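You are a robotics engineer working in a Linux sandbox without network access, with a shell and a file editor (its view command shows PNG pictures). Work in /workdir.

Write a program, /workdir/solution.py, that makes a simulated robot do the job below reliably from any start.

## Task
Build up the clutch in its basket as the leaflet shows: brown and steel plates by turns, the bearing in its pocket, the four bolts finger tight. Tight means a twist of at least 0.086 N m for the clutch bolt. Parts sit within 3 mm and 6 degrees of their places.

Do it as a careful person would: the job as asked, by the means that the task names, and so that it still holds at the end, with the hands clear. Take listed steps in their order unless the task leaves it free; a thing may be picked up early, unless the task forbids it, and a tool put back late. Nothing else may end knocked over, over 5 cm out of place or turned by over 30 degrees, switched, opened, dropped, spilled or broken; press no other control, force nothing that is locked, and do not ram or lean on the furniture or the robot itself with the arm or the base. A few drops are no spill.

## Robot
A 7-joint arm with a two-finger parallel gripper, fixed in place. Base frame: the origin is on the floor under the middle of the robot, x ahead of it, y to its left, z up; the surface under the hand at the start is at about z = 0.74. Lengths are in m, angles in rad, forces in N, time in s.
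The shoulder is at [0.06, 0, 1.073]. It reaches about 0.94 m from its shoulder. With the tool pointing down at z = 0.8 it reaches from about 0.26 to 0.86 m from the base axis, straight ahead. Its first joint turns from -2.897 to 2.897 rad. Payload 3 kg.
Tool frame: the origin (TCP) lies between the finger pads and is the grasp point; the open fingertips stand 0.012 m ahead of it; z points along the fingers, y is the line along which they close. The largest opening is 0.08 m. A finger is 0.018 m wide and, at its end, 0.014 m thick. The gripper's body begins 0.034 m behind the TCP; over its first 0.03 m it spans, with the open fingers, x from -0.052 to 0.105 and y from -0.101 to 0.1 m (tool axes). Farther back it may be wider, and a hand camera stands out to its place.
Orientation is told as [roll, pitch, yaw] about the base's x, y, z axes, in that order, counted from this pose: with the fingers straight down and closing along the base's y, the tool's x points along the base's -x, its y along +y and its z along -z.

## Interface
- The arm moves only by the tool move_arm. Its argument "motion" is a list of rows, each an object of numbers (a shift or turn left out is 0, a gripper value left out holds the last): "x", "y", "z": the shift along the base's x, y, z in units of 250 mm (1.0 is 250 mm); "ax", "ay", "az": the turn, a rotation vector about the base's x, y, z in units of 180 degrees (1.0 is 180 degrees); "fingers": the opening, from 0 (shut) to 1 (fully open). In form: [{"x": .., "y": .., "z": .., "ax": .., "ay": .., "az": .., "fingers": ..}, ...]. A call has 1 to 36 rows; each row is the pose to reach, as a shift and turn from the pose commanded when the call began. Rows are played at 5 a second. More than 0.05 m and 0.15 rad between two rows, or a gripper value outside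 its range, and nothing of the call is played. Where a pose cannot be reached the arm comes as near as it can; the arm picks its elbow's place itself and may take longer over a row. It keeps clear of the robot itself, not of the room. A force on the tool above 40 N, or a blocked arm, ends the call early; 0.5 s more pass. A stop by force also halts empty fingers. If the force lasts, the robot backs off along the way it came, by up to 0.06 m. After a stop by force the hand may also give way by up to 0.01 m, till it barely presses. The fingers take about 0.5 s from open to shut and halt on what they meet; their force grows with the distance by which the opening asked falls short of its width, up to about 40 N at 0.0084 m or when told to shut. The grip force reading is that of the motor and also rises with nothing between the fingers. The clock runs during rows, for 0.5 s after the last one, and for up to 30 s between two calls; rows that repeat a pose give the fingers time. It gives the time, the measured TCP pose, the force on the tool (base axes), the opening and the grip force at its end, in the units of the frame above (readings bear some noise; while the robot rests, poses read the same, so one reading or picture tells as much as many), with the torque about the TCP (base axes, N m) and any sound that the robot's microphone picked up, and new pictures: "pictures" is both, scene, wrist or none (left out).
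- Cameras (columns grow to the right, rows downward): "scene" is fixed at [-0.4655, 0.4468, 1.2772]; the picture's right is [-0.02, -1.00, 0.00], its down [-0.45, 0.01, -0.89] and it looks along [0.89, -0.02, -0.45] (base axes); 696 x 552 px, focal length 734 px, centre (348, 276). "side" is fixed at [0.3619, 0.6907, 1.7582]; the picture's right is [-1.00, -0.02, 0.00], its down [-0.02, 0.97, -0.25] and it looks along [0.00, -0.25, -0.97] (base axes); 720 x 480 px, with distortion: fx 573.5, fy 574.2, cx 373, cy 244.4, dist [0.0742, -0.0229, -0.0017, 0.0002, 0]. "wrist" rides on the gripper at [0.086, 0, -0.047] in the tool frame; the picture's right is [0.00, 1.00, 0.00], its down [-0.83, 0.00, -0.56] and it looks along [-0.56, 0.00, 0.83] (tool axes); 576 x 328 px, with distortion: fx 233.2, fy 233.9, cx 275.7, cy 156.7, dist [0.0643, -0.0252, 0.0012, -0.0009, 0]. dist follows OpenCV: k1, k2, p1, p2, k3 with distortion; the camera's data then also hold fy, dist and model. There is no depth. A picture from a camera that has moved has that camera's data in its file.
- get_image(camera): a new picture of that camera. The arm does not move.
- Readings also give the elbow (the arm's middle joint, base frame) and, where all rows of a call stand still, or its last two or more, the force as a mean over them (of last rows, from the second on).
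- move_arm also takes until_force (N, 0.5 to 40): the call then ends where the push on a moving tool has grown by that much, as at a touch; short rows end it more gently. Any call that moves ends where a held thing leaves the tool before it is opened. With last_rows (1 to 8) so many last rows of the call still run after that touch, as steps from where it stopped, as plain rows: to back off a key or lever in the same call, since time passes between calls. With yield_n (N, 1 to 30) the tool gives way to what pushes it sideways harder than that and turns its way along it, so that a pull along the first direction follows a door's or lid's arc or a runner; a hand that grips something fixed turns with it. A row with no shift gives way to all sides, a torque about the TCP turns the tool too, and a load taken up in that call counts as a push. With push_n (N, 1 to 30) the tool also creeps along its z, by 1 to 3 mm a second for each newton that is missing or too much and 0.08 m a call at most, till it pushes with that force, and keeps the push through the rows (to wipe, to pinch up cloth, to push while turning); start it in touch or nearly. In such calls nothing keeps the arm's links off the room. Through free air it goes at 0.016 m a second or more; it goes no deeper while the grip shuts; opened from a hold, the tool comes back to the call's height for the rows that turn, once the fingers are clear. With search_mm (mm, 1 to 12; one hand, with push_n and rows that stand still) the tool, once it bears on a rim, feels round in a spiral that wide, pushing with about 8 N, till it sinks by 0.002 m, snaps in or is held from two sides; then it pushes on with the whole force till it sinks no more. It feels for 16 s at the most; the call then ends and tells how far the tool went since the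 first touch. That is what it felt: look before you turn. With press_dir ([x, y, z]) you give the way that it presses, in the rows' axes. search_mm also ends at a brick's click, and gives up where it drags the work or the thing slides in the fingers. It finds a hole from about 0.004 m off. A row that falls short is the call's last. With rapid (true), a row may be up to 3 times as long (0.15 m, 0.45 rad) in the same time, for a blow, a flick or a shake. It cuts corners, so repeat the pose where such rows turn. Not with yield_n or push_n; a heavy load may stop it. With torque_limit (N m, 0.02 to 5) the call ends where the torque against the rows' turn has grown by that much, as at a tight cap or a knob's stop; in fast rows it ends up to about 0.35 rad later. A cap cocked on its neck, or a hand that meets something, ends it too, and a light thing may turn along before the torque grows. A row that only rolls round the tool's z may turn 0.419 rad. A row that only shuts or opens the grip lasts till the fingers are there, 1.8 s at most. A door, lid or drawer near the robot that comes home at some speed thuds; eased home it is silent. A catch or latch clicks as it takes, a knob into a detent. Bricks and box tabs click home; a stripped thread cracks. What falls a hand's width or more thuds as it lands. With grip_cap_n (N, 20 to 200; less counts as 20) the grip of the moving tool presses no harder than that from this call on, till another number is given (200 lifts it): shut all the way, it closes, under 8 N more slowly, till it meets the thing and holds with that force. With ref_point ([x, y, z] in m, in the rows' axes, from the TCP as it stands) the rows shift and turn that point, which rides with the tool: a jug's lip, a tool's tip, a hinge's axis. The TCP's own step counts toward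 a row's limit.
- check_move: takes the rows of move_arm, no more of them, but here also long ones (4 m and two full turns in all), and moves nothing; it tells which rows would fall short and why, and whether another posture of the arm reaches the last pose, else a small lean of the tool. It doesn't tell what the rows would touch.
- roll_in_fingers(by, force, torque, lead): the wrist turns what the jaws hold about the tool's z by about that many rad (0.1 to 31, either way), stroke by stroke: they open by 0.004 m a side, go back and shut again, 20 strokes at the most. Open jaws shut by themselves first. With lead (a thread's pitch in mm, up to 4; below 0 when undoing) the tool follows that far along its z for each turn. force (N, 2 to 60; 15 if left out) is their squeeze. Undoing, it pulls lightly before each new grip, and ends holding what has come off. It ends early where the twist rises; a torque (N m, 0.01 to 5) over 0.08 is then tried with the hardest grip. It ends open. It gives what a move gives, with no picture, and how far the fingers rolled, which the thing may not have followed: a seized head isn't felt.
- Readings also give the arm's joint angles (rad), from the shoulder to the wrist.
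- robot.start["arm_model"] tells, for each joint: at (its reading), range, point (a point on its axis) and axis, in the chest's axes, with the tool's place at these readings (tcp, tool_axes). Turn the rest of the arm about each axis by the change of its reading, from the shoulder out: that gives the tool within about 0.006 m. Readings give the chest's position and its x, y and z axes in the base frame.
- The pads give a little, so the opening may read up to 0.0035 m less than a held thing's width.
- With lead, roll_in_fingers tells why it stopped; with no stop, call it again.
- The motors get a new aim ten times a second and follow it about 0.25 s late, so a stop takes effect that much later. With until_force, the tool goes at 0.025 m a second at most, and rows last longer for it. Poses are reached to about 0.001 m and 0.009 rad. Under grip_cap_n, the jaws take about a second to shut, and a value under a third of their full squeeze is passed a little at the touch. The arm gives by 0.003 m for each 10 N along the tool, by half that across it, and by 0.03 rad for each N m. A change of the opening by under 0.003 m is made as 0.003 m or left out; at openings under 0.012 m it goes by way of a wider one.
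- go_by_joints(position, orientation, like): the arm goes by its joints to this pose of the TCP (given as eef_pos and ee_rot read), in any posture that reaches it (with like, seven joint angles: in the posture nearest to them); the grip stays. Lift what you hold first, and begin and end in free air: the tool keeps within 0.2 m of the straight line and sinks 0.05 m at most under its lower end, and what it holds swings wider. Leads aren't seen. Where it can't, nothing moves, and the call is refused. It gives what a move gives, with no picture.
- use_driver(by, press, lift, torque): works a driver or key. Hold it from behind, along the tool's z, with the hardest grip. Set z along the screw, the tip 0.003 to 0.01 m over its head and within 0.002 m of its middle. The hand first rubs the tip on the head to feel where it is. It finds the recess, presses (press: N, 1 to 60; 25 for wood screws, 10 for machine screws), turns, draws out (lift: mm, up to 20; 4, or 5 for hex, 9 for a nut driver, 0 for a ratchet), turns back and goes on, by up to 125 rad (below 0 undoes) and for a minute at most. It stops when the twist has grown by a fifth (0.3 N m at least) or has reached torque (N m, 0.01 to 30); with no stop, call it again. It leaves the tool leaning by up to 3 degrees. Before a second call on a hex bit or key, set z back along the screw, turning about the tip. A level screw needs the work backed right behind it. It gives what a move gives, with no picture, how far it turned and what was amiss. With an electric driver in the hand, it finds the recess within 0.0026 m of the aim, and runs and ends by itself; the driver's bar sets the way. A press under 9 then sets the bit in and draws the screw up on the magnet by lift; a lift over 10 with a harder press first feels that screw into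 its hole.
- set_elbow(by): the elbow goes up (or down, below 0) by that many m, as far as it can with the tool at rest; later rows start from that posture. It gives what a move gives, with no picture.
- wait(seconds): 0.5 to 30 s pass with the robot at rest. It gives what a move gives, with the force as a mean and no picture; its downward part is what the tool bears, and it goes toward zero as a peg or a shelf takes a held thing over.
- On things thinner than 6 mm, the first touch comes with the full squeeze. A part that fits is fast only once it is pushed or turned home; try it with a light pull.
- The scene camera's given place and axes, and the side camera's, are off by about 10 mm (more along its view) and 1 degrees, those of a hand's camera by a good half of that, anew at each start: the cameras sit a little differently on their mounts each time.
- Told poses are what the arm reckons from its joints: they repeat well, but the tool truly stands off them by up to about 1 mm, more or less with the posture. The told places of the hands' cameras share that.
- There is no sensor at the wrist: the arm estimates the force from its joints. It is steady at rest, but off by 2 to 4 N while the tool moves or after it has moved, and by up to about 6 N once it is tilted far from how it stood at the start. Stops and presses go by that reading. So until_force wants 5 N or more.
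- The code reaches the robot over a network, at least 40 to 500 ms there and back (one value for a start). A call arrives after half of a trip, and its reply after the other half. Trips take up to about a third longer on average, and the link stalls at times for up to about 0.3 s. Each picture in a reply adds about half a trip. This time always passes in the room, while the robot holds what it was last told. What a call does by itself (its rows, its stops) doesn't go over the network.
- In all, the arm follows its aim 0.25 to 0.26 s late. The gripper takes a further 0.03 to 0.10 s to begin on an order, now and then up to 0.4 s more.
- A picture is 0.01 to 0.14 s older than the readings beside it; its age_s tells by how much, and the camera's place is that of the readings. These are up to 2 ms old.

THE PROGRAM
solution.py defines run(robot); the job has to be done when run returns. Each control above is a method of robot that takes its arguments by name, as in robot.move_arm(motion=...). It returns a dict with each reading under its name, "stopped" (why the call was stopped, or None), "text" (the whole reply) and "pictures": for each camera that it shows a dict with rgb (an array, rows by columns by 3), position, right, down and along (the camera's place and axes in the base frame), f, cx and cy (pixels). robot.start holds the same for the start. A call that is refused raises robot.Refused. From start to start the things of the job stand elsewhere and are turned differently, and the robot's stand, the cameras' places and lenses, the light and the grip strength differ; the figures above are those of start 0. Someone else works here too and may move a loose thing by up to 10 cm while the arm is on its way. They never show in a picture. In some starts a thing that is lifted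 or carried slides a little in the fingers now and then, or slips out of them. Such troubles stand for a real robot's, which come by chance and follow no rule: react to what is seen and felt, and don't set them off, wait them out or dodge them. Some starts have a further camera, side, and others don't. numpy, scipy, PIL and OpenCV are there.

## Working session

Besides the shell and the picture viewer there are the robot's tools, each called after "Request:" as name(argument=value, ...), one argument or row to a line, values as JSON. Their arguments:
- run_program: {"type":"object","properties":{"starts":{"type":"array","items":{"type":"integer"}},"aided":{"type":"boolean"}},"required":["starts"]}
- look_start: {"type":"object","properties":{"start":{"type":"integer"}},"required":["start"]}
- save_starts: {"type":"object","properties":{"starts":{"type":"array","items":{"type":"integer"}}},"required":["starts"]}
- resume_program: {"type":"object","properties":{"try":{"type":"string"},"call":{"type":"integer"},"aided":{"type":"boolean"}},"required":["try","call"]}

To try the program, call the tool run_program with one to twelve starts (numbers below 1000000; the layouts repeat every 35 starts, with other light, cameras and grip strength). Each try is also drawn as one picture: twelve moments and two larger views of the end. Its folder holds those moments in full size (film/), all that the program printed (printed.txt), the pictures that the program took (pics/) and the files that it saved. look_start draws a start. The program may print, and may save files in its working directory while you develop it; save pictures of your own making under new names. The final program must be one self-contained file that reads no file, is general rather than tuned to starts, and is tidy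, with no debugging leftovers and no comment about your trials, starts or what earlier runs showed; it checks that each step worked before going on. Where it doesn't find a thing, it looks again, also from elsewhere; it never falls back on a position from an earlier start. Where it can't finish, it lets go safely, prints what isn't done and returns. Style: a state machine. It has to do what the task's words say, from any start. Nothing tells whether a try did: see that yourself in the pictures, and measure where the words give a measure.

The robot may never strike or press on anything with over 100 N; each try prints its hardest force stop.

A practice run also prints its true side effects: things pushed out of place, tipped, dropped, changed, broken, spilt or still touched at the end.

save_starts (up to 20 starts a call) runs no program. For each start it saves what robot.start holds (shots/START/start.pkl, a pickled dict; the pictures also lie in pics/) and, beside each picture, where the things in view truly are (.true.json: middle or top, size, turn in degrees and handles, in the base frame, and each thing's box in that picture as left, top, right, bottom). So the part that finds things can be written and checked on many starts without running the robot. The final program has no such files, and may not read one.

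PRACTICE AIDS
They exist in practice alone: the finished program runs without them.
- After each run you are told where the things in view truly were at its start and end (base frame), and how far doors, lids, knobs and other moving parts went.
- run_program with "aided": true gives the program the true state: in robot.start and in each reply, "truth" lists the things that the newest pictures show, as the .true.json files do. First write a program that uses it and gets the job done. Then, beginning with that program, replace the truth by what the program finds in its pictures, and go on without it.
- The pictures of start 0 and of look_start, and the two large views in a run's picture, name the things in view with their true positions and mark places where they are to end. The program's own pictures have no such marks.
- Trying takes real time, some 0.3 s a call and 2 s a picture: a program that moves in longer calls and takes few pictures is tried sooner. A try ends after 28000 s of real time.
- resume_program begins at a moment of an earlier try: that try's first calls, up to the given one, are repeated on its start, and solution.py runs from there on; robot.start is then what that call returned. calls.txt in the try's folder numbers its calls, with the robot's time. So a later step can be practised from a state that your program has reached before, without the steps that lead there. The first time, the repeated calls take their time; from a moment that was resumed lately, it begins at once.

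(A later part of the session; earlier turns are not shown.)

```bash
cd /workdir/dev; cat src/d_vision.py src/f_arm.py
```

```text
# ------------------------------------------------------------------ seeing

FINGERTIP = 12 * MM                # ahead of the TCP
FINGER_WIDTH, FINGER_THICKNESS = 18 * MM, 14 * MM
FINGER_SECTIONS = MM * np.array([  # z, half width, inner and outer face beyond the opening
    [12, 9, 0, 14], [-8, 9, 0, 15], [-8, 9, 7, 16], [-26, 10.5, 17, 26], [-36, 10.5, 12, 26]])
EDGE_CHANNELS = np.array([[1 / 3, 1 / 3, 1 / 3], [1.0, -1.0, 0.0], [0.0, -1.0, 1.0]])


def finger_sections(opening, side):
    """Corners of the cross sections of a finger, in tool axes."""
    return np.array([[[x, side * (opening / 2 + y), z] for x in (-half, half) for y in faces]
                     for z, half, *faces in FINGER_SECTIONS])


def ramp(value, none, full):
    return np.clip((value - none) / (full - none), 0, 1)


def bench_colour(rgb):
    """Log colour of the green bench in a picture: the reference for all other colours."""
    log = np.log(cv2.blur(rgb, (5, 5))[::3, ::3].reshape(-1, 3) + 4)
    over_red, over_blue = log[:, 1] - log[:, 0], log[:, 1] - log[:, 2]
    green = (over_red + over_blue > 0.3) & (over_red > 0.1) & (over_blue > 0)
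    return np.median(log[green] if green.sum() > 50 else log, axis=0)


class Colours:
    """How far (0 to 1) pixels have each of the colours that occur on the bench."""

    def __init__(self, rgb, reference):
        log = np.log(np.maximum(rgb, 0) + 4) - reference
        self.r, self.b = log[..., 0] - log[..., 1], log[..., 2] - log[..., 1]
        self.light = log[..., 1]

    def green(self):
        return ramp(np.hypot(self.r, self.b), 0.2, 0.1)

    def blue(self):
        return ramp(self.b - 0.8 * self.r, 0.05, 0.18) * ramp(self.b, 0.14, 0.24)

    def grey(self):
        neutral = ramp(np.hypot(self.r - 0.27, self.b - 0.15), 0.2, 0.09)
        return neutral * ramp(self.light, -0.55, -0.3)

    def black(self):
        return ramp(self.light, -0.15, -0.5) * ramp(np.abs(self.r - 0.32), 0.27, 0.14) \
            * ramp(np.abs(self.b - 0.14), 0.24, 0.12)

    def gold(self):
        return ramp(-self.b - 1.3 * self.r, -0.36, -0.22) * ramp(self.r, 0.12, 0.22)

    def wood(self):
        return ramp(self.r - self.b, 0.25, 0.42) * ramp(self.r, 1.05, 0.9) * (1 - self.gold())

    def brown(self):
        return self.wood() * ramp(self.r - 0.3 * self.light, 0.4, 0.55)

    def red(self):
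        return ramp(self.r + self.b, 0.55, 0.95)


class View:
    """A picture of the hand camera, with the pose and opening of the hand."""

    def __init__(self, picture, tool, opening, mount):
        self.rgb = picture["rgb"].astype(np.float32)
        self.smooth = cv2.GaussianBlur(self.rgb, (0, 0), 0.6)
        self.reference = bench_colour(self.rgb)
        self.focal = np.array([picture["f"], picture.get("fy", picture["f"])])
        self.centre = np.array([picture["cx"], picture["cy"]])
        self.distortion = np.array(picture.get("dist", np.zeros(5)), float)
        self.tool, self.opening = tool, opening
        self.set_mount(mount)

    def set_mount(self, mount):
        self.camera = self.tool @ mount
        covered = np.zeros(self.rgb.shape[:2], np.uint8)
        for side in (-1, 1):
            corners = self.project(self.tool(finger_sections(self.opening, side)))
            for pair in zip(corners, corners[1:]):
                hull = cv2.convexHull(np.vstack(pair).round().astype(np.int32))
                cv2.fillConvexPoly(covered, hull, 1)
        covered[[0, -1]] = covered[:, [0, -1]] = 1
        self.clear = 1 - cv2.dilate(covered, np.ones((5, 5), np.uint8))

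    def project(self, points):
        local = (points - self.camera.p) @ self.camera.R
        depth = np.maximum(local[..., 2], 1e-4)
        x, y = local[..., 0] / depth, local[..., 1] / depth
        k1, k2, p1, p2, k3 = self.distortion
        r2 = np.minimum(x * x + y * y, 2.6)
        gain = 1 + r2 * (k1 + r2 * (k2 + r2 * k3)) + 2 * np.clip(p1 * y + p2 * x, -0.1, 0.1)
        pixels = np.stack([x * gain + p2 * r2, y * gain + p1 * r2], axis=-1) * self.focal
        return np.clip(pixels + self.centre, -9999, 9999)

    def sample(self, image, pixels, method=cv2.INTER_LINEAR):
        shape = pixels.shape[:-1] + image.shape[2:]
        if not pixels.size:
            return np.zeros(shape, image.dtype)
        grid = pixels.reshape(-1, *pixels.shape[-2:]).astype(np.float32)
        return cv2.remap(image, grid, None, method).reshape(shape)

    def shows(self, pixels):
        return self.sample(self.clear, pixels, cv2.INTER_NEAREST) > 0

    def colours_at(self, points):
        """The colours seen towards points of the room, and which points are in view."""
        pixels = self.project(points)
        return Colours(self.sample(self.smooth, pixels), self.reference), self.shows(pixels)


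@dataclass
class Edges:
    """Model points paired with the picture edges found beside them."""
    view: View
    points: np.ndarray
    normals: np.ndarray
    targets: np.ndarray
    weights: np.ndarray

    def errors(self, pose):
        return np.sum((self.targets - self.view.project(pose(self.points))) * self.normals, axis=1)

    def slopes(self, pose):
        """How far each point moves across its edge for a nudge of the pose."""
        camera, points = self.view.camera, pose(self.points)
        local = (points - camera.p) @ camera.R
        along = -np.sum(self.normals * local[:, :2], axis=1) / local[:, 2]
        shift = np.c_[self.normals, along] * (self.view.focal[0] / local[:, 2:]) @ camera.R.T
        return np.c_[shift, np.cross(points - pose.p, shift)]


def seen_outline(view, shape, pose, covers=()):
    """The outline that a view can show: model points, pixels, normals, which bound the body."""
    points, tangents, outward = shape.outline(pose.inverse()(view.camera.p))
    pixels = view.project(pose(points))
    along = view.project(pose(points + tangents * 1e-4)) - pixels
    normals = unit(along[:, ::-1] * [1, -1])
    way_out = np.sum((view.project(pose(points + outward * 1e-4)) - pixels) * normals, axis=1)
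    normals[way_out < 0] *= -1
    seen = view.shows(pixels)
    for solid in covers:
        seen &= ~solid.hides(pose(points), view.camera.p)
    return points[seen], pixels[seen], normals[seen], way_out[seen] != 0


def find_edges(view, shape, pose, reach, covers=(), colour=None):
    """Looks up to `reach` pixels across the outline for the most fitting edges."""
    points, pixels, normals, bounding = seen_outline(view, shape, pose, covers)
    if not len(points):
        return Edges(view, points, normals, pixels, np.zeros(0))
    steps = np.arange(-reach - 1.5, reach + 1.6, 0.5)
    across = pixels[:, None] + steps[:, None] * normals[:, None]
    along = (normals[:, ::-1] * [1, -1])[:, None]
    profile = sum(view.sample(view.smooth, across + k * along) for k in (-1, 0, 1)) / 3
    brightness = profile.mean(axis=(1, 2))[:, None] + 20
    rise = length((profile[:, 3:-1] - profile[:, 1:-3]) @ EDGE_CHANNELS.T) / brightness
    before, peak, after = rise[:, :-2], rise[:, 1:-1], rise[:, 2:]
    merit = np.where((peak >= before) & (peak > after), peak ** 2 / (peak ** 2 + 0.06 ** 2), 0)
    if colour is not None:
        likeness = colour(Colours(profile, view.reference))
        drop = likeness[:, :-6] - likeness[:, 6:]
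        merit[bounding] *= np.clip(0.15 + 3 * drop[bounding], 0, 1)
    best = np.argmax(merit * np.exp(-0.5 * (steps[3:-3] / reach) ** 2), axis=1)
    chosen = np.arange(len(points)), best
    bend = np.minimum(before[chosen] - 2 * peak[chosen] + after[chosen], -1e-9)
    offset = steps[3:-3][best] + np.clip(0.25 * (before[chosen] - after[chosen]) / bend, -0.5, 0.5)
    return Edges(view, points, normals, pixels + offset[:, None] * normals, merit[chosen])


@dataclass
class Fit:
    pose: Pose
    quality: float            # share of the visible outline that lies on edges
    count: int                # outline points in view
    information: np.ndarray   # inverse covariance of the pose, from the pictures alone


def spread(xy, z, tilt, yaw):
    """Uncertainty of a pose, in mm and degrees."""
    return np.array([xy * MM, xy * MM, z * MM, tilt * DEG, tilt * DEG, yaw * DEG])


def fit_shape(views, shape, guess, doubt, reaches=(5, 3, 2, 1.5), covers=(), colour=None):
    """Moves a shape from `guess`, which is uncertain by `doubt`, onto the edges in the views."""
    pose, prior = guess, np.diag(doubt ** -2.0)
    for reach in reaches:
        found = [find_edges(view, shape, pose, reach, covers, colour) for view in views]
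        merits = np.concatenate([edges.weights for edges in found])
        for tolerance in reach * np.array([1.0, 0.6, 0.4, 0.4]):
            errors = np.concatenate([edges.errors(pose) for edges in found])
            slopes = np.concatenate([edges.slopes(pose) for edges in found])
            weights = merits / (1 + (errors / tolerance) ** 2) ** 2 / (0.5 * reach) ** 2
            information = slopes.T @ (slopes * weights[:, None])
            pull = slopes.T @ (weights * errors) - prior @ pose.step_from(guess)
            pose = pose.nudged(np.linalg.solve(information + prior, pull))
    quality = np.sum(merits * np.exp(-0.5 * (errors / 0.7) ** 2)) / max(len(merits), 20)
    return Fit(pose, float(quality), len(merits), information)


def best_fit(views, shape, guesses, doubt, *options, **named):
    fits = [fit_shape(views, shape, guess, doubt, *options, **named) for guess in guesses]
    return max(fits, key=lambda fit: fit.quality)


def slide_onto_edges(view, shape, guess, reach, covers=()):
    """Shifts a pose across the view, by up to `reach` pixels, to where its outline fits best."""
    _, pixels, normals, _ = seen_outline(view, shape, guess, covers)
    if not len(pixels):
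        return guess
    channels = np.log(cv2.GaussianBlur(view.rgb, (0, 0), 1.2) + 20) @ EDGE_CHANNELS.T
    slopes = [slope.astype(np.float32) for slope in np.gradient(channels, axis=(1, 0))]
    steps = np.arange(-reach, reach + 0.1, 1.5)
    shifts = np.array(list(itertools.product(steps, steps)))
    rise = length(sum(view.sample(slope, shifts[:, None] + pixels) * normals[:, [axis]]
                      for axis, slope in enumerate(slopes)))
    best = shifts[np.argmax(np.mean(rise / (rise + 0.04), axis=1))]
    depth = view.camera.inverse()(guess(shape.points.mean(axis=0)))[2]
    return guess.shifted(view.camera.R[:, :2] @ (best / view.focal * depth))


class Plan:
    """A level grid of points in the room, on which pictures are compared with stencils."""

    def __init__(self, frame, half_x, half_y, cell):
        self.frame, self.cell = frame, cell
        self.local = self.grid(half_x, half_y)
        self.points = frame(self.local)

    def grid(self, *halves):
        x, y = (np.arange(-round(h / self.cell), round(h / self.cell) + 1) for h in halves)
        return np.stack(np.broadcast_arrays(x[:, None], y, 0), axis=-1) * self.cell

    def means(self, values, weights, stencil):
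        """The weighted mean of `values` under a stencil, for each place of its middle."""
        kernel = (stencil / stencil.sum()).astype(np.float32)
        total, weight = (cv2.filter2D(layer.astype(np.float32), -1, kernel,
                                      borderType=cv2.BORDER_CONSTANT)
                         for layer in (values * weights, weights))
        return total / np.maximum(weight, 0.6)


def find_basket(view, height):
    """The best place for a square blue base under a round grey body, and how well it fits."""
    plan = Plan(flat_pose([*view.tool.p[:2], height + 7 * MM]), 0.45, 0.45, 2.5 * MM)
    colours, seen = view.colours_at(plan.points)
    blue, green = colours.blue(), colours.green()
    patch = plan.grid(0.11, 0.11)
    body = plan.means(np.maximum(colours.grey(), colours.black()), seen, length(patch) < 0.055)
    best = 0.0, None
    for yaw in np.arange(0, 90, 3) * DEG:
        square = np.abs(patch @ turn(Z * yaw)).max(axis=-1) - BASE_HALF
        corners = plan.means(blue - green, seen, (square < 0) & (length(patch) > 0.063))
        border = plan.means(green - blue, seen, (square > 0) & (square < 10 * MM))
        score = body * np.maximum(corners, 0) * np.maximum(border, 0)
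        if score.max() > best[0]:
            place = plan.points.reshape(-1, 3)[score.argmax()]
            best = float(score.max()), flat_pose([*place[:2], height], yaw)
    return best


def solve_mount(views, fits, mount, basket, told):
    """The camera's mount and the basket's pose that explain the fits of several views best."""
    seen = [view.camera.inverse() @ fit.pose for view, fit in zip(views, fits)]
    arm_noise = np.diag(spread(0.3, 0.3, 0.08, 0.08) ** 2)
    scales = [np.linalg.cholesky(np.linalg.inv(np.linalg.inv(fit.information) + arm_noise)).T
              for fit in fits]

    def errors(step):
        trial_mount, trial_basket = mount.nudged(step[:6]), basket.nudged(step[6:])
        terms = [scale @ (view.tool @ trial_mount @ pose).step_from(trial_basket)
                 for view, pose, scale in zip(views, seen, scales)]
        return np.concatenate([*terms, trial_mount.step_from(told) / spread(6, 6, 0.7, 0.7),
                               trial_basket.axis[:2] / (0.03 * DEG)])

    step = least_squares(errors, np.zeros(12), x_scale=MM, loss="soft_l1", f_scale=2.0).x
    basket = basket.nudged(step[6:])
    return mount.nudged(step[:6]), flat_pose(basket.p, basket.yaw)


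# ------------------------------------------------------------------ moving

SHOULDER = np.array([0.06, 0.0, 1.073])
UPPER_ARM, FOREARM, FOREARM_SET, ARM_REACH = 0.327, 0.393, 12 * DEG, 0.712
WRIST_BEHIND, WRIST_ASIDE = 0.207, 0.088
TWIST_RANGE = -108 * DEG, 198 * DEG     # of the hand's yaw against the arm's heading
MAX_ROWS = 36
OPEN = 0.08
TOUCH = 8.0                             # N


class Setback(Exception):
    """A step did not work; the state machine decides how to go on."""


def box_points(*spans, gap=12 * MM):
    axes = [np.linspace(a, b, int(np.ceil(abs(b - a) / gap)) + 1) for a, b in spans]
    return np.array(list(itertools.product(*axes)))


HAND_BODY = np.vstack([
    box_points((-0.022, 0.022), (-0.102, 0.102), (-0.035, -0.035)),
    box_points((-0.03, 0.03), (-0.104, 0.104), (-0.07, -0.12), gap=0.03),
    box_points((-0.052, -0.052), (-0.02, 0.02), (-0.052, -0.09), gap=0.02),
    box_points((0.098, 0.098), (-0.017, 0.017), (-0.046, -0.046)),
    box_points((0.078, 0.115), (-0.017, 0.017), (-0.062, -0.085), gap=0.02),
    *(arc(0.055, Z * z, count=12)[:, 0] for z in (-0.13, -0.18, -0.23, -0.28))])


def finger_points(opening):
    points = []
    for side in (-1, 1):
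        sections = finger_sections(opening, side)
        shares = np.linspace(0, 1, 4)
        weights = np.array([np.kron([1 - u, u], [1 - v, v]) for u in shares for v in shares])
        for a, b in zip(sections, sections[1:]):
            points += [weights @ (a + share * (b - a)) for share in (0, 0.33, 0.67)]
    return np.vstack(points)


def bearing_of(point):
    """The heading of the arm when it reaches for a point."""
    return heading(point - SHOULDER)


def twist_of(pose):
    """The hand's yaw against the arm's heading, counted as the last joint has to turn it."""
    upright = swing(pose.axis, -Z) @ pose.R
    middle = np.mean(TWIST_RANGE)
    return wrap(heading(-upright[:, 0]) - bearing_of(pose.p) - middle) + middle


def within_reach(pose, spare=0.0):
    """Whether the arm can take a pose; with reach to spare, its wrist is also well bent."""
    flange = pose.p - WRIST_BEHIND * pose.axis - SHOULDER
    wrist = flange - WRIST_ASIDE * unit(flange - (flange @ pose.axis) * pose.axis)
    span = length(wrist)
    if not (0.22 + 3 * spare < span < ARM_REACH - spare and TWIST_RANGE[0] < twist_of(pose) < TWIST_RANGE[1]):
        return False
    dip = FOREARM_SET - np.arcsin(wrist[2] / span) \
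        + np.arccos((FOREARM ** 2 + span ** 2 - UPPER_ARM ** 2) / (2 * FOREARM * span))
    _, sideways, up = pose.axis @ turn(Z * heading(wrist)) @ turn(Y * dip)
    if spare:
        return np.hypot(sideways, up) > 0.25 and up < 0.3 * abs(sideways)
    return up < 0.3 * abs(sideways) + 0.25


def route(start, goal):
    """Poses on the straight way to a goal, turning the way that the last joint allows."""
    twists = np.array([twist_of(start), twist_of(goal)])
    yaws = twists + np.unwrap([bearing_of(start.p), bearing_of(goal.p)])
    leans = np.array([turn_vector(swing(-Z, pose.axis)) for pose in (start, goal)])
    sweep = np.hypot(yaws[1] - yaws[0], length(leans[1] - leans[0]))
    count = int(np.ceil(max(sweep / 0.13, length(goal.p - start.p) / 0.025, 1)))
    blends = [np.array([1 - k / count, k / count]) for k in range(1, count + 1)]
    return [Pose(w @ [start.p, goal.p], turn(w @ leans) @ hand_turn(w @ yaws)) for w in blends]


def pieces(start, goal, step):
    """Poses on the straight way to a goal, `step` apart at most."""
    whole = goal.step_from(start)
    count = int(np.ceil(max(length(whole[:3]) / step, length(whole[3:]) / 0.13, 1) - 1e-6))
    return [start.nudged(whole * k / count) for k in range(1, count + 1)]


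def rows_through(start, poses):
    """Poses as rows of a call, whose turns go on past half a turn without a jump."""
    rows, turned = [], np.zeros(3)
    for pose in poses:
        shift, short = np.split(pose.step_from(start), 2)
        turned = min(short, short - 2 * np.pi * unit(short), key=lambda way: length(way - turned))
        values = np.r_[shift / 0.25, turned / np.pi].tolist()
        rows.append(dict(zip(("x", "y", "z", "ax", "ay", "az"), values)))
    return rows


class Arm:
    """The robot's controls.  `aim` and `asked` were ordered, `pose` and `opening` are read."""

    def __init__(self, robot):
        self.robot = robot
        self.note(robot.start)
        self.aim, self.asked = self.pose, self.opening
        camera = robot.start["pictures"]["wrist"]
        axes = Rotation.from_matrix(np.transpose([camera[k] for k in ("right", "down", "along")]))
        self.mount = self.pose.inverse() @ Pose(camera["position"], axes.as_matrix())

    def note(self, reply):
        self.reply = reply
        turned = Rotation.from_euler("xyz", reply["ee_rot"]).as_matrix()
        self.pose = Pose(reply["eef_pos"], turned @ hand_turn(0))
        self.force = np.array(reply["ft_force"])
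        self.opening = reply["gripper_width"]
        return reply

    def call(self, control, **arguments):
        """Uses a control that leaves the arm where it sees fit."""
        self.note(getattr(self.robot, control)(**arguments))
        self.aim = self.pose
        return self.reply

    def can_follow(self, poses):
        sparse = poses[::-len(poses) // MAX_ROWS][::-1]
        try:
            reply = self.robot.check_move(motion=rows_through(self.aim, sparse))
        except self.robot.Refused:
            return False
        return "would fall short" not in reply

    def play(self, poses, opening=None, **options):
        """Plays poses as rows; tells why it stopped early, if it did."""
        while poses:
            rows = rows_through(self.aim, poses[:MAX_ROWS])
            if opening is not None:
                self.asked = opening
                rows = [dict(row, fingers=float(np.clip(opening / OPEN, 0, 1))) for row in rows]
            self.note(self.robot.move_arm(motion=rows, **options))
            self.aim, poses = poses[len(rows) - 1], poses[len(rows):]
            if self.reply["stopped"]:
                self.aim = self.pose
                return self.reply["stopped"]
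        return None

    def move(self, goal, step=0.04, rest=0, **options):
        return self.play(pieces(self.aim, goal, step) + [goal] * rest, **options)

    def set_fingers(self, opening):
        """Sets the fingers, once more if a stop has halted them."""
        if self.play([self.aim] * 2, opening) and self.play([self.aim] * 2, opening):
            raise Setback(f"the fingers were stopped: {self.reply['stopped']}")

    def roll(self, angle, opening):
        """Sets the fingers and then turns the hand about its own axis."""
        angles = np.linspace(0, angle, int(np.ceil(abs(angle) / 0.38)) + 1)
        return self.play([self.aim.spun(a) for a in (*angles, angle)], opening)

    def settle_at(self, goal):
        """Gets as close to a pose as the motors' steps of 1 mm and half a degree allow."""
        grain = np.repeat([MM, 0.5 * DEG], 3)
        for _ in range(3):
            steps = goal.step_from(self.pose) / grain
            if np.abs(steps).max() < 0.62:
                break
            if self.move(self.aim.nudged(np.round(steps) * grain), rest=3):
                raise Setback(f"the hand met something: {self.reply['stopped']}")

    def feel_for_hole(self):
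        """Presses down lightly and feels round till what is held sinks in."""
        self.play([self.aim] * 3, push_n=8, search_mm=3, press_dir=[0, 0, -1])
        self.aim = self.pose

    def view(self, in_hand=False):
        """A picture of the hand camera, in the room's axes or in the tool's."""
        picture = self.robot.get_image(camera="wrist")["pictures"]["wrist"]
        return View(picture, Pose() if in_hand else self.pose, self.opening, self.mount)
```

```bash
cd /workdir/dev; cat src/g_bench.py src/h_find.py
```

```text
# --------------------------------------------------------------- the bench

BENCH_HALF = 0.3                   # of the area around the basket that holds the parts
CLUTTER = 27 * MM                  # no rack or loose part stands higher
BOLT_RACK_TOP = 15.5 * MM
NO_POINTS = np.zeros((0, 3))
CALIBRATION_VIEWS = [(0.2, 0, 0), (0.15, -90, 0), (0.15, 0, 0), (0.16, 0, -0.3),   # distance,
                     (0.15, 90, 0), (0.125, 90, 0.55), (0.15, 180, 0)]             # twist, lean


class Bench:
    """What is known of the work place.  Its axes are the basket's, x away from the robot."""

    def __init__(self, basket):
        self.overview, self.views = [], []     # pictures of all of it, and the latest ones
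        self.front, self.back = -BENCH_HALF, 0.19
        self.basket, self.height = basket, basket.p[2]
        self.covers = self.placed(BASKET.solids)
        self.bulk = self.placed(BASKET_BULK)                          # the clutch at its largest
        self.built = self.placed(BASKET_BULK[:-1] + BASKET_POSTS)     # and as it is now

    def placed(self, solids):
        return [solid.placed(self.basket) for solid in solids]

    def holds(self, points):
        x, y, _ = np.moveaxis(self.basket.inverse()(points), -1, 0)
        return (x > self.front + 0.006) & (x < self.back - 0.004) & (np.abs(y) < BENCH_HALF)

    def distance(self, points, solids=None):
        """How far points are from the basket and from the leaflet that leans at the back."""
        x, _, z = np.moveaxis(self.basket.inverse()(points), -1, 0)
        from_leaflet = (self.back - x) * np.cos(20 * DEG) + z * np.sin(20 * DEG)
        return np.min([from_leaflet] + [s.distance(points) for s in solids or self.bulk], axis=0)

    def clearance(self, points):
        """How far points are from everything that stands or may stand on the bench."""
        return np.minimum(self.distance(points), points[..., 2] - self.height - CLUTTER)

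    def has_room(self, points):
        """Whether points keep off the basket and the leaflet, and off what is beside the bench."""
        _, y, z = np.moveaxis(self.basket.inverse()(points), -1, 0)
        beside = (np.abs(y) > BENCH_HALF + 0.05) & (z < 0.1)
        return self.distance(points).min() > 0.01 and not beside.any()

    def emptiness(self, points, views=None):
        """How surely points lie in free air: a picture shows bench or a low rack behind them."""
        over_racks = points[..., 2] > self.height + BOLT_RACK_TOP + 1.5 * MM
        looks = [view.colours_at(points) for view in views or self.overview + self.views]
        return np.max([seen * np.maximum(colours.green(), colours.wood() * over_racks)
                       for colours, seen in looks], axis=0)

    def find_ends(self):
        """Where the bare bench ends: at its edge in front and at the leaflet behind."""
        plan = Plan(self.basket, BENCH_HALF, 0.15, 2 * MM)
        x, bare = plan.local[:, 0, 0], self.emptiness(plan.points).mean(axis=1) > 0.25
        ends = ~bare & (np.abs(x) > 0.1)
        self.front, self.back = x[ends & (x < 0)].max(initial=x[0]), x[ends & (x > 0)].min(initial=x[-1])


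class Pilot:
    """Takes the hand across the bench, clear of everything on it, and looks at things."""

    def __init__(self, arm, bench):
        self.arm, self.bench = arm, bench
        self.load = NO_POINTS     # points of what is held, in tool axes

    def bulk(self, opening):
        return np.vstack([HAND_BODY, finger_points(opening)[::3], self.load])

    def overfly(self, way, points):
        """Raises the poses of a way as far as they need; None if that is not enough."""
        lifts = np.arange(0, 0.13, 0.008)
        heights = []
        for pose in way:
            clear = self.bench.clearance(pose(points) + lifts[:, None, None] * Z).min(axis=1) > 0.008
            if not clear.any():
                return None
            heights.append(pose.p[2] + lifts[clear.argmax()])
        rows = np.arange(len(way))
        fall = 0.015 * np.maximum(np.abs(rows - rows[:, None]) - 2, 0)
        heights = np.max(heights - fall, axis=1)
        return [Pose([*pose.p[:2], z], pose.R) for pose, z in zip(way, heights)]

    def path_to(self, goal, opening, drop=0.0):
        """Up, across and down to a goal: straight, or else turning over the bench's middle.

        From the goal, the arm has to be able to go further down by `drop`.
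        """
        start, points = self.arm.aim, self.bulk(max(opening, self.arm.opening))
        middle = self.bench.basket([-0.04, self.bench.basket.inverse()(goal.p)[1] / 2, 0.14])
        turning = [Pose(middle, turn(Z * (bearing_of(middle) - bearing_of(end.p)))
                        @ swing(end.axis, -Z) @ end.R) for end in (start, goal)]
        for stops in ([start, goal], [start, *turning, goal]):
            way = [start] + [pose for a, b in zip(stops, stops[1:]) for pose in route(a, b)]
            way = self.overfly(way, points)
            if way is not None:
                stops = [start, *way, goal]
                step = 0.02 if len(self.load) else 0.04
                path = [pose for a, b in zip(stops, stops[1:]) if length(b.step_from(a)) > 1e-6
                        for pose in pieces(a, b, step)] or [goal]
                if self.arm.can_follow(path + [goal.shifted(-Z * drop)]):
                    return path
        return None

    def follow(self, path, opening):
        if self.arm.play(path + path[-1:] * 3, opening):
            raise Setback(f"the arm was stopped on its way: {self.arm.reply['stopped']}")
        self.arm.aim = self.arm.pose

    def approach(self, goal, drop, opening=None):
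        """Goes to `drop` above a pose, with the fingers as given or unchanged."""
        path = self.path_to(goal.shifted(Z * drop), opening or 0, drop)
        if path is None:
            raise Setback("no clear way leads to where the hand has to go")
        self.follow(path, opening)

    def lower(self, drop):
        """Goes straight down till it touches something; tells how far short it stopped."""
        goal = self.arm.aim.shifted(-Z * drop)
        self.arm.move(goal, 3 * MM, rest=2, until_force=TOUCH)
        return self.arm.pose.p[2] - goal.p[2]

    def rise(self, lift):
        if self.arm.move(self.arm.aim.shifted(Z * lift), 0.01, rest=1):
            raise Setback(f"the hand was stopped on its way up: {self.arm.reply['stopped']}")

    def withdraw(self):
        """Goes straight up till the hand is free to open and to move off."""
        free = self.overfly([self.arm.pose], self.bulk(OPEN))
        self.rise(max(free[0].p[2] - self.arm.pose.p[2], 0.015) if free else 0.1)

    def straighten(self):
        """Brings the arm back to its usual posture if its shoulder has wound itself round."""
        if abs(self.arm.reply["joint angles"][2]) > 1.4:
            middle = bearing_of(self.bench.basket.p)
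            high = Pose(SHOULDER + 0.42 * level(middle), hand_turn(middle))
            self.approach(high, 0.0)
            self.arm.call("go_by_joints", position=high.p.tolist(), orientation=[0.0, 0.0, middle],
                          like=[middle, *self.arm.robot.start["joint angles"][1:6], 0.0])

    def viewpoints(self, target, distance, others, steep):
        """Poses that show a target, the best first: near, and unlike the other views."""
        mount, now, points = self.arm.mount, self.arm.aim, self.bulk(OPEN)
        choices = []
        for twist, lean, far in itertools.product(np.arange(-90, 181, 45) * DEG, (0, 0.3, 0.55),
                                                  (1, 1.25, 1.5)):
            R = hand_turn(bearing_of(target) + twist, lean)
            pose = Pose(target - R @ mount(Z * distance * far), R)
            camera = pose @ mount
            if within_reach(pose, 0.005) and self.bench.clearance(pose(points)).min() > 0.01:
                likeness = [angle_between(camera.axis, unit(target - v.camera.p)) for v in others]
                hidden = any(s.hides(target[None], camera.p)[0] for s in self.bench.bulk
                             if s.distance(target) > 0)
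                cost = (0.15 * abs(twist_of(pose) - twist_of(now)) + 2 * (far - 1) + 3 * hidden
                        + (1.5 * (0.55 - lean) if steep else 0.3 * lean)
                        + 2 * max(0.75 - min(likeness, default=1), 0))
                choices.append((cost, pose))
        return [pose for _, pose in sorted(choices, key=lambda choice: choice[0])]

    def look(self, target, distance=0.14, others=(), steep=False):
        for pose in self.viewpoints(target, distance, others, steep)[:12]:
            path = self.path_to(pose, OPEN)
            if path is not None:
                self.follow(path, OPEN)
                return self.snap()
        raise Setback("no viewpoint is within reach")

    def snap(self):
        view = self.arm.view()
        self.bench.views = self.bench.views[-7:] + [view]
        return view

    def survey(self, closely):
        """Takes pictures of the whole bench, from other sides than the last time."""
        rows, distance = ((-0.16, -0.03, 0.1), 0.18) if closely else ((-0.13, 0.09), 0.23)
        across = np.linspace(1, -1, 4) * 0.22 if closely else np.linspace(1, -1, 3) * 0.18
        stations = [(x, y * (-1) ** k, 0) for k, x in enumerate(rows) for y in across]
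        self.bench.overview = [self.look(point, distance, self.bench.overview, steep=True)
                               for point in self.bench.basket(stations)]
        self.bench.views = []
        self.bench.find_ends()


def spot_basket(arm, height):
    """Yields likely poses of the basket, from the first picture and then from other places."""
    view = View(arm.robot.start["pictures"]["wrist"], arm.pose, arm.opening, arm.mount)
    first = bearing_of(arm.pose.p)
    for offset, reach in itertools.product((0, 0.4, -0.4, 0.8, -0.8), (0.55, 0.68)):
        score, basket = find_basket(view, height)
        if score > 0.15:
            quarters = np.round((bearing_of(basket.p) - basket.yaw) / (90 * DEG))
            yield basket.spun(quarters * 90 * DEG)
        place = [*SHOULDER[:2], height + 0.3] + reach * level(first + offset)
        goal = Pose(place, hand_turn(first + offset))
        arm.move(Pose([*arm.aim.p[:2], place[2]], arm.aim.R))
        arm.play(route(arm.aim, goal) + [goal] * 3)
        view = arm.view()


def measure_basket(arm, basket):
    """The basket's exact pose, which also calibrates the camera; None if it is not there."""
    told, views, fits = arm.mount, [], []
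    for tried, (distance, twist, lean) in enumerate(CALIBRATION_VIEWS):
        if tried - len(views) > 2:
            arm.mount = told
            return None
        R = hand_turn(bearing_of(basket.p) + twist * DEG, lean)
        goal = Pose(basket(Z * 0.035) - R @ arm.mount(Z * distance), R)
        arm.play(route(arm.aim, goal) + [goal] * 3, OPEN)
        view = arm.view()
        depths, reach = ((-12, 0, 12), 36) if len(views) < 3 else ((0,), 12)
        guesses = [slide_onto_edges(view, BASKET, basket.shifted(view.camera.axis * depth * MM), reach)
                   for depth in depths]
        fit = best_fit([view], BASKET, guesses, spread(6, 6, 1, 2), (7, 5, 3, 2, 1.5))
        if fit.quality > 0.35:
            views, fits = views + [view], fits + [fit]
            arm.mount, basket = solve_mount(views, fits, arm.mount, basket, told)
    return basket


# ----------------------------------------------------------- finding parts

RAIL_TOP, RAIL_INNER, RAIL_OUTER, RACK_FLOOR = 10 * MM, 23 * MM, 29 * MM, 3.5 * MM


def spot(bench, views, kind, around=None):
    """The places at which the views show the colour of a kind, the likeliest first."""
    centre, half = (bench.basket.p, BENCH_HALF) if around is None else (around, kind.radius + 0.04)
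    scores = []
    for height in (7 * MM, 21 * MM) if kind is BOLT else (10 * MM,):
        plan = Plan(Pose([*centre[:2], bench.height + height], bench.basket.R), half, half, 1.5 * MM)
        radii = length(plan.grid(kind.radius + 0.012, kind.radius + 0.012))
        beyond = np.maximum(kind.inner - radii, radii - kind.radius)
        face, border = beyond <= 0, (beyond > 2 * MM) & (beyond < 10 * MM)
        total, weight = 0, 1e-3
        for view in views:
            colours, seen = view.colours_at(plan.points)
            seen &= apart(plan.points, bench.basket.p) > 0.058
            likeness, ground = kind.colour(colours), np.maximum(colours.green(), colours.wood())
            trust = plan.means(1, seen, face) ** 4 * unit(view.camera.p - plan.points)[..., 2] ** 6
            total += trust * (plan.means(likeness, seen, face) - plan.means(likeness, seen, border)) \
                * plan.means(0.3 + 0.7 * ground, seen, border)
            weight += trust
        scores.append(total / weight * bench.holds(plan.points))
    score = np.max(scores, axis=0)
    peaks = score == ndimage.maximum_filter(score, int(1.2 * kind.radius / plan.cell) + 5)
    peaks &= (score > 0.12) & (apart(plan.points, bench.basket.p) > 0.063)
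    return list(plan.points[peaks][np.argsort(-score[peaks])])


def on_its_side(place, towards, rise=0.0):
    """A slender part whose top points `towards` a heading and whose foot rises by an angle."""
    return Pose(place, turn(Z * towards) @ turn(Y * (np.pi / 2 + rise)))


def postures(kind, ground):
    """The poses in which a part may rest around a point of the bench, and their doubt."""
    headings = np.arange(12) * 30 * DEG
    if kind is BOLT:
        lying = [on_its_side(ground + Z * 7.4 * MM - level(h) * 4.5 * MM, h, 11 * DEG)
                 for h in headings]
        return [(lying, spread(3, 0.1, 0.3, 15)),
                ([Pose(ground + Z * BOLT_RACK_TOP)], spread(3, 0.5, 1, 1)),
                ([pose.shifted(Z * 4 * MM) for pose in lying], spread(3, 3, 10, 15))]
    if kind is SPRING:
        lying = [on_its_side(ground + Z * kind.radius, h) for h in headings[:6]]
        return [(lying, spread(3, 0.5, 1, 15)),
                ([Pose(ground + Z * kind.foot)], spread(3, 0.3, 0.3, 1))]
    yaws = np.arange(0, 2 * np.pi / kind.symmetry, 15 * DEG) if kind.symmetry else [0]
    flat = [flat_pose(ground + Z * (kind.foot + height), yaw)
            for yaw in yaws for height in (0, RAIL_TOP)]
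    tilt = np.arctan(RAIL_TOP / (1.4 * kind.radius))
    tilted = [Pose(ground + Z * (kind.foot + 0.7 * RAIL_TOP), turn(level(h) * tilt) @ turn(Z * yaw))
              for yaw in yaws for h in headings[::2]]
    groups = [(flat, spread(3, 0.7, 0.4, 8)), (tilted, spread(3, 3, 5, 8))]
    if kind is LIFTER:
        groups += [([pose @ kind.turned_over for pose in poses], doubt) for poses, doubt in groups]
    if kind is BEARING:
        on_edge = [on_its_side(ground + Z * kind.radius + level(h) * 5 * MM, h) for h in headings[:6]]
        groups.append((on_edge, spread(4, 0.7, 1, 15)))
    return groups


def measure(bench, views, kind, place):
    """The fit of the part that the views show near a place; None if there is none."""
    places = sorted(spot(bench, views, kind, place), key=lambda p: apart(p, place) > 0.02)
    if not places:
        return None
    options, best = dict(covers=bench.covers, colour=kind.body_colour), None
    for guesses, doubt in postures(kind, np.r_[places[0][:2], bench.height]):
        rough = best_fit(views, kind.shape, guesses, doubt, (7, 4, 2.5), **options)
        fit = fit_shape(views, kind.shape, rough.pose, doubt, (3, 2, 1.5), **options)
        if best is None or fit.quality > best.quality + 0.04:
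            best = fit
    print(f"   measure {kind.name} q {best.quality:.2f} at {bench.basket.inverse()(best.pose.p) * 1e3} tilt {best.pose.tilt / DEG:.1f}")  #DEV
    on_the_bench = bench.holds(best.pose.p + bench.basket.R[:, 0] * kind.radius / 2)
    return best if best.quality > kind.quality and on_the_bench else None


def sight(bench, kind, count):
    """The poses of up to `count` parts that the overview shows, the easiest first."""
    fits = []
    for place in spot(bench, bench.overview, kind)[:7]:
        showing = [view for view in bench.overview if view.shows(view.project(place[None]))[0]]
        showing.sort(key=lambda view: length(view.camera.p - place))
        fit = measure(bench, showing[:2], kind, place) if showing else None
        if fit is not None and all(apart(fit.pose.p, other.pose.p) > kind.radius for other in fits):
            fits.append(fit)
    best = sorted(fits, key=lambda fit: -fit.quality)[:count]
    return sorted((fit.pose for fit in best), 
                  key=lambda pose: apart(pose.p, SHOULDER) + 0.15 * (pose.tilt > 3 * DEG))


def colour_clouds(bench, views, colour, size):
    """Places on and around the basket where the views agree on a colour, the likeliest first."""
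    plan = Plan(bench.basket, 0.11, 0.11, 2.5 * MM)
    points = plan.points[:, :, None] + np.outer(np.arange(1, 42) * plan.cell, Z)
    looks = [view.colours_at(points) for view in views]
    likeness = np.array([colour(colours) * seen for colours, seen in looks])
    likely = likeness.sum(axis=0) > 1.2
    likely[likely] = bench.distance(points[likely], bench.built) > 0
    seen = np.array([seen[likely] for _, seen in looks])
    for row, solid in itertools.product(range(len(views)), bench.built):
        seen[row] &= ~solid.hides(points[likely], views[row].camera.p)
    cloud = np.zeros(likely.shape)
    cloud[likely] = (np.sum(likeness[:, likely] * seen, axis=0) / (seen.sum(axis=0) + 0.5)) ** 4
    cloud = ndimage.gaussian_filter(cloud, 0.45 * size / plan.cell, mode="constant")
    peaks = (cloud == ndimage.maximum_filter(cloud, 7)) & (cloud > 0.002)
    return points[peaks][np.argsort(-cloud[peaks])]


def all_turns(kind):
    """Turns of a part, some 25 degrees apart, that look unlike each other."""
    one_sided = kind in (LIFTER, BOLT)
    yaws = np.arange(0, 360 / kind.symmetry, 22.5) * DEG if kind.symmetry else [0]
    for tilt in np.arange(0, 181 if one_sided else 91, 22.5) * DEG:
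        count = max(round(14 * np.sin(tilt)), 1)
        for k, yaw in itertools.product(range(count), yaws):
            yield turn(level(2 * np.pi * k / count) * tilt) @ turn(Z * yaw)


def find_stray(bench, views, kind):
    """The fit of a part that has fallen on or against the basket; None if there is none."""
    mark = Colours.black if kind is BEARING else kind.colour
    options = dict(covers=bench.built, colour=kind.body_colour)
    middle, doubt, fits = -Z * kind.foot / 2 * (kind is LIFTER), spread(5, 5, 12, 12), []
    for place in colour_clouds(bench, views, mark, kind.radius)[:4 if kind.radius < 20 * MM else 1]:
        guesses = [Pose(place - R @ middle, R) for R in all_turns(kind)]
        rough = best_fit(views, kind.shape, guesses, doubt, (9, 6, 4, 2.5), **options)
        fits.append(fit_shape(views, kind.shape, rough.pose, doubt, (3, 2, 1.5), **options))
        print(f"   stray {kind.name} q {fits[-1].quality:.2f} n {fits[-1].count} cloud {bench.basket.inverse()(place) * 1e3} at {bench.basket.inverse()(fits[-1].pose.p) * 1e3} tilt {fits[-1].pose.tilt / DEG:.1f}")  #DEV
    fits = [fit for fit in fits if fit.quality > 0.8 * kind.quality and fit.count > 40]
    return max(fits, key=lambda fit: fit.quality, default=None)


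def measure_hold(view, kind, hold):
    """The fit of a held part in tool axes; it may have slid or turned between the pads."""
    doubt = np.array([1.5 * MM, 0.7 * MM, 1.5 * MM, 1 * DEG, 2.5 * DEG, 1.5 * DEG])
    slid = [hold.nudged(np.array([x * MM, 0, z * MM, 0, pitch * DEG, 0]))
            for x, z, pitch in itertools.product((-5, 0, 5), (-2, 2, 6), (-10, 0, 10))]
    same, other = (best_fit([view], kind.shape, guesses, doubt, colour=kind.body_colour)
                   for guesses in ([hold], slid))
    print(f"   hold same {same.quality:.2f} n {same.count} other {other.quality:.2f} n {other.count} {other.pose.step_from(hold) * 1e3}")  #DEV
    return other if same.quality < 0.95 * kind.quality and other.quality > same.quality + 0.15 else same


def height_over_seat(bench, views, seat):
    """How far above its seat the views show a part; None if they do not show it there."""
    kind, seated = seat.kind, bench.basket @ flat_pose(seat.place)
    guesses = [seated.shifted(Z * z * MM) for z in np.arange(-5, 16)]
    fit = best_fit(views, kind.shape, guesses, spread(0.5, 0.5, 0.3, 0.5), (2, 1.5),
                   bench.covers[3:] if kind.ring else (), Colours.red if kind is SPRING else None)
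    print(f"   seated q {fit.quality:.2f} n {fit.count} off {fit.pose.step_from(seated) * 1e3}")  #DEV
    if kind.ring and face_likeness(bench, views, kind, seated) < 0.45:
        return None
    return fit.pose.p[2] - seated.p[2] if fit.quality > 0.75 * kind.quality else None


def face_likeness(bench, views, kind, pose):
    """How far the face of a plate in the basket has the colour of its kind."""
    face, likeness = pose(arc(39.5 * MM, count=48)[:, 0]), []
    for view in views:
        colours, seen = view.colours_at(face)
        for solid in bench.covers[3:]:
            seen &= ~solid.hides(face, view.camera.p)
        likeness += list((colours.wood() if kind is BROWN else 1 - colours.wood())[seen])
    print(f"   face {np.mean(likeness or [0]):.2f} n {len(likeness)}")  #DEV
    return np.mean(likeness or [0])


def find_rack(bench, views, part):
    """The rails and the floor of the rack under a plate, as solids; none if it lies on none."""
    plan = Plan(flat_pose([*part.p[:2], bench.height + RAIL_TOP]), 0.12, 0.12, 1.5 * MM)
    points, evidence = part.inverse()(plan.points), 0
    for view in views:
        ray = part.inverse()(view.camera.p) - points
        behind_plate = np.abs(length(points - ray * points[..., 2:] / ray[..., 2:]) - 0.0395) < 0.0075
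        colours, seen = view.colours_at(plan.points)
        bare = np.maximum(colours.green(), colours.black()) * (1 - colours.wood())
        evidence += (colours.wood() - colours.brown() - 2 * bare) * (seen & ~behind_plate) / len(views)
    patch, best = plan.grid(0.06, 0.06), (0.1, None)
    for yaw in np.arange(0, 180, 3) * DEG:
        along, across, _ = np.moveaxis(np.abs(patch @ turn(Z * yaw)), -1, 0)
        inside = ramp(along, 0.046, 0.044) * ramp(across - RAIL_OUTER, MM, -MM)
        score = plan.means(evidence, np.ones_like(evidence), inside)
        score *= (length(plan.local) < 0.075) & (np.abs(plan.local @ level(yaw + np.pi / 2)) < 0.06)
        if score.max() > best[0]:
            best = score.max(), flat_pose(plan.points.reshape(-1, 3)[score.argmax()] - Z * RAIL_TOP, yaw)
    if best[1] is None:
        return []
    print(f"   rack {best[0]:.2f} at {bench.basket.inverse()(best[1].p) * 1e3} yaw {wrap(best[1].yaw - bench.basket.yaw, np.pi) / DEG:.0f}")  #DEV
    spans = [(-RAIL_OUTER, -RAIL_INNER, RAIL_TOP), (RAIL_INNER, RAIL_OUTER, RAIL_TOP),
             (-RAIL_OUTER, RAIL_OUTER, RACK_FLOOR)]
    return [block((-1, a, -1), (1, b, top)).placed(best[1]) for a, b, top in spans]
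```

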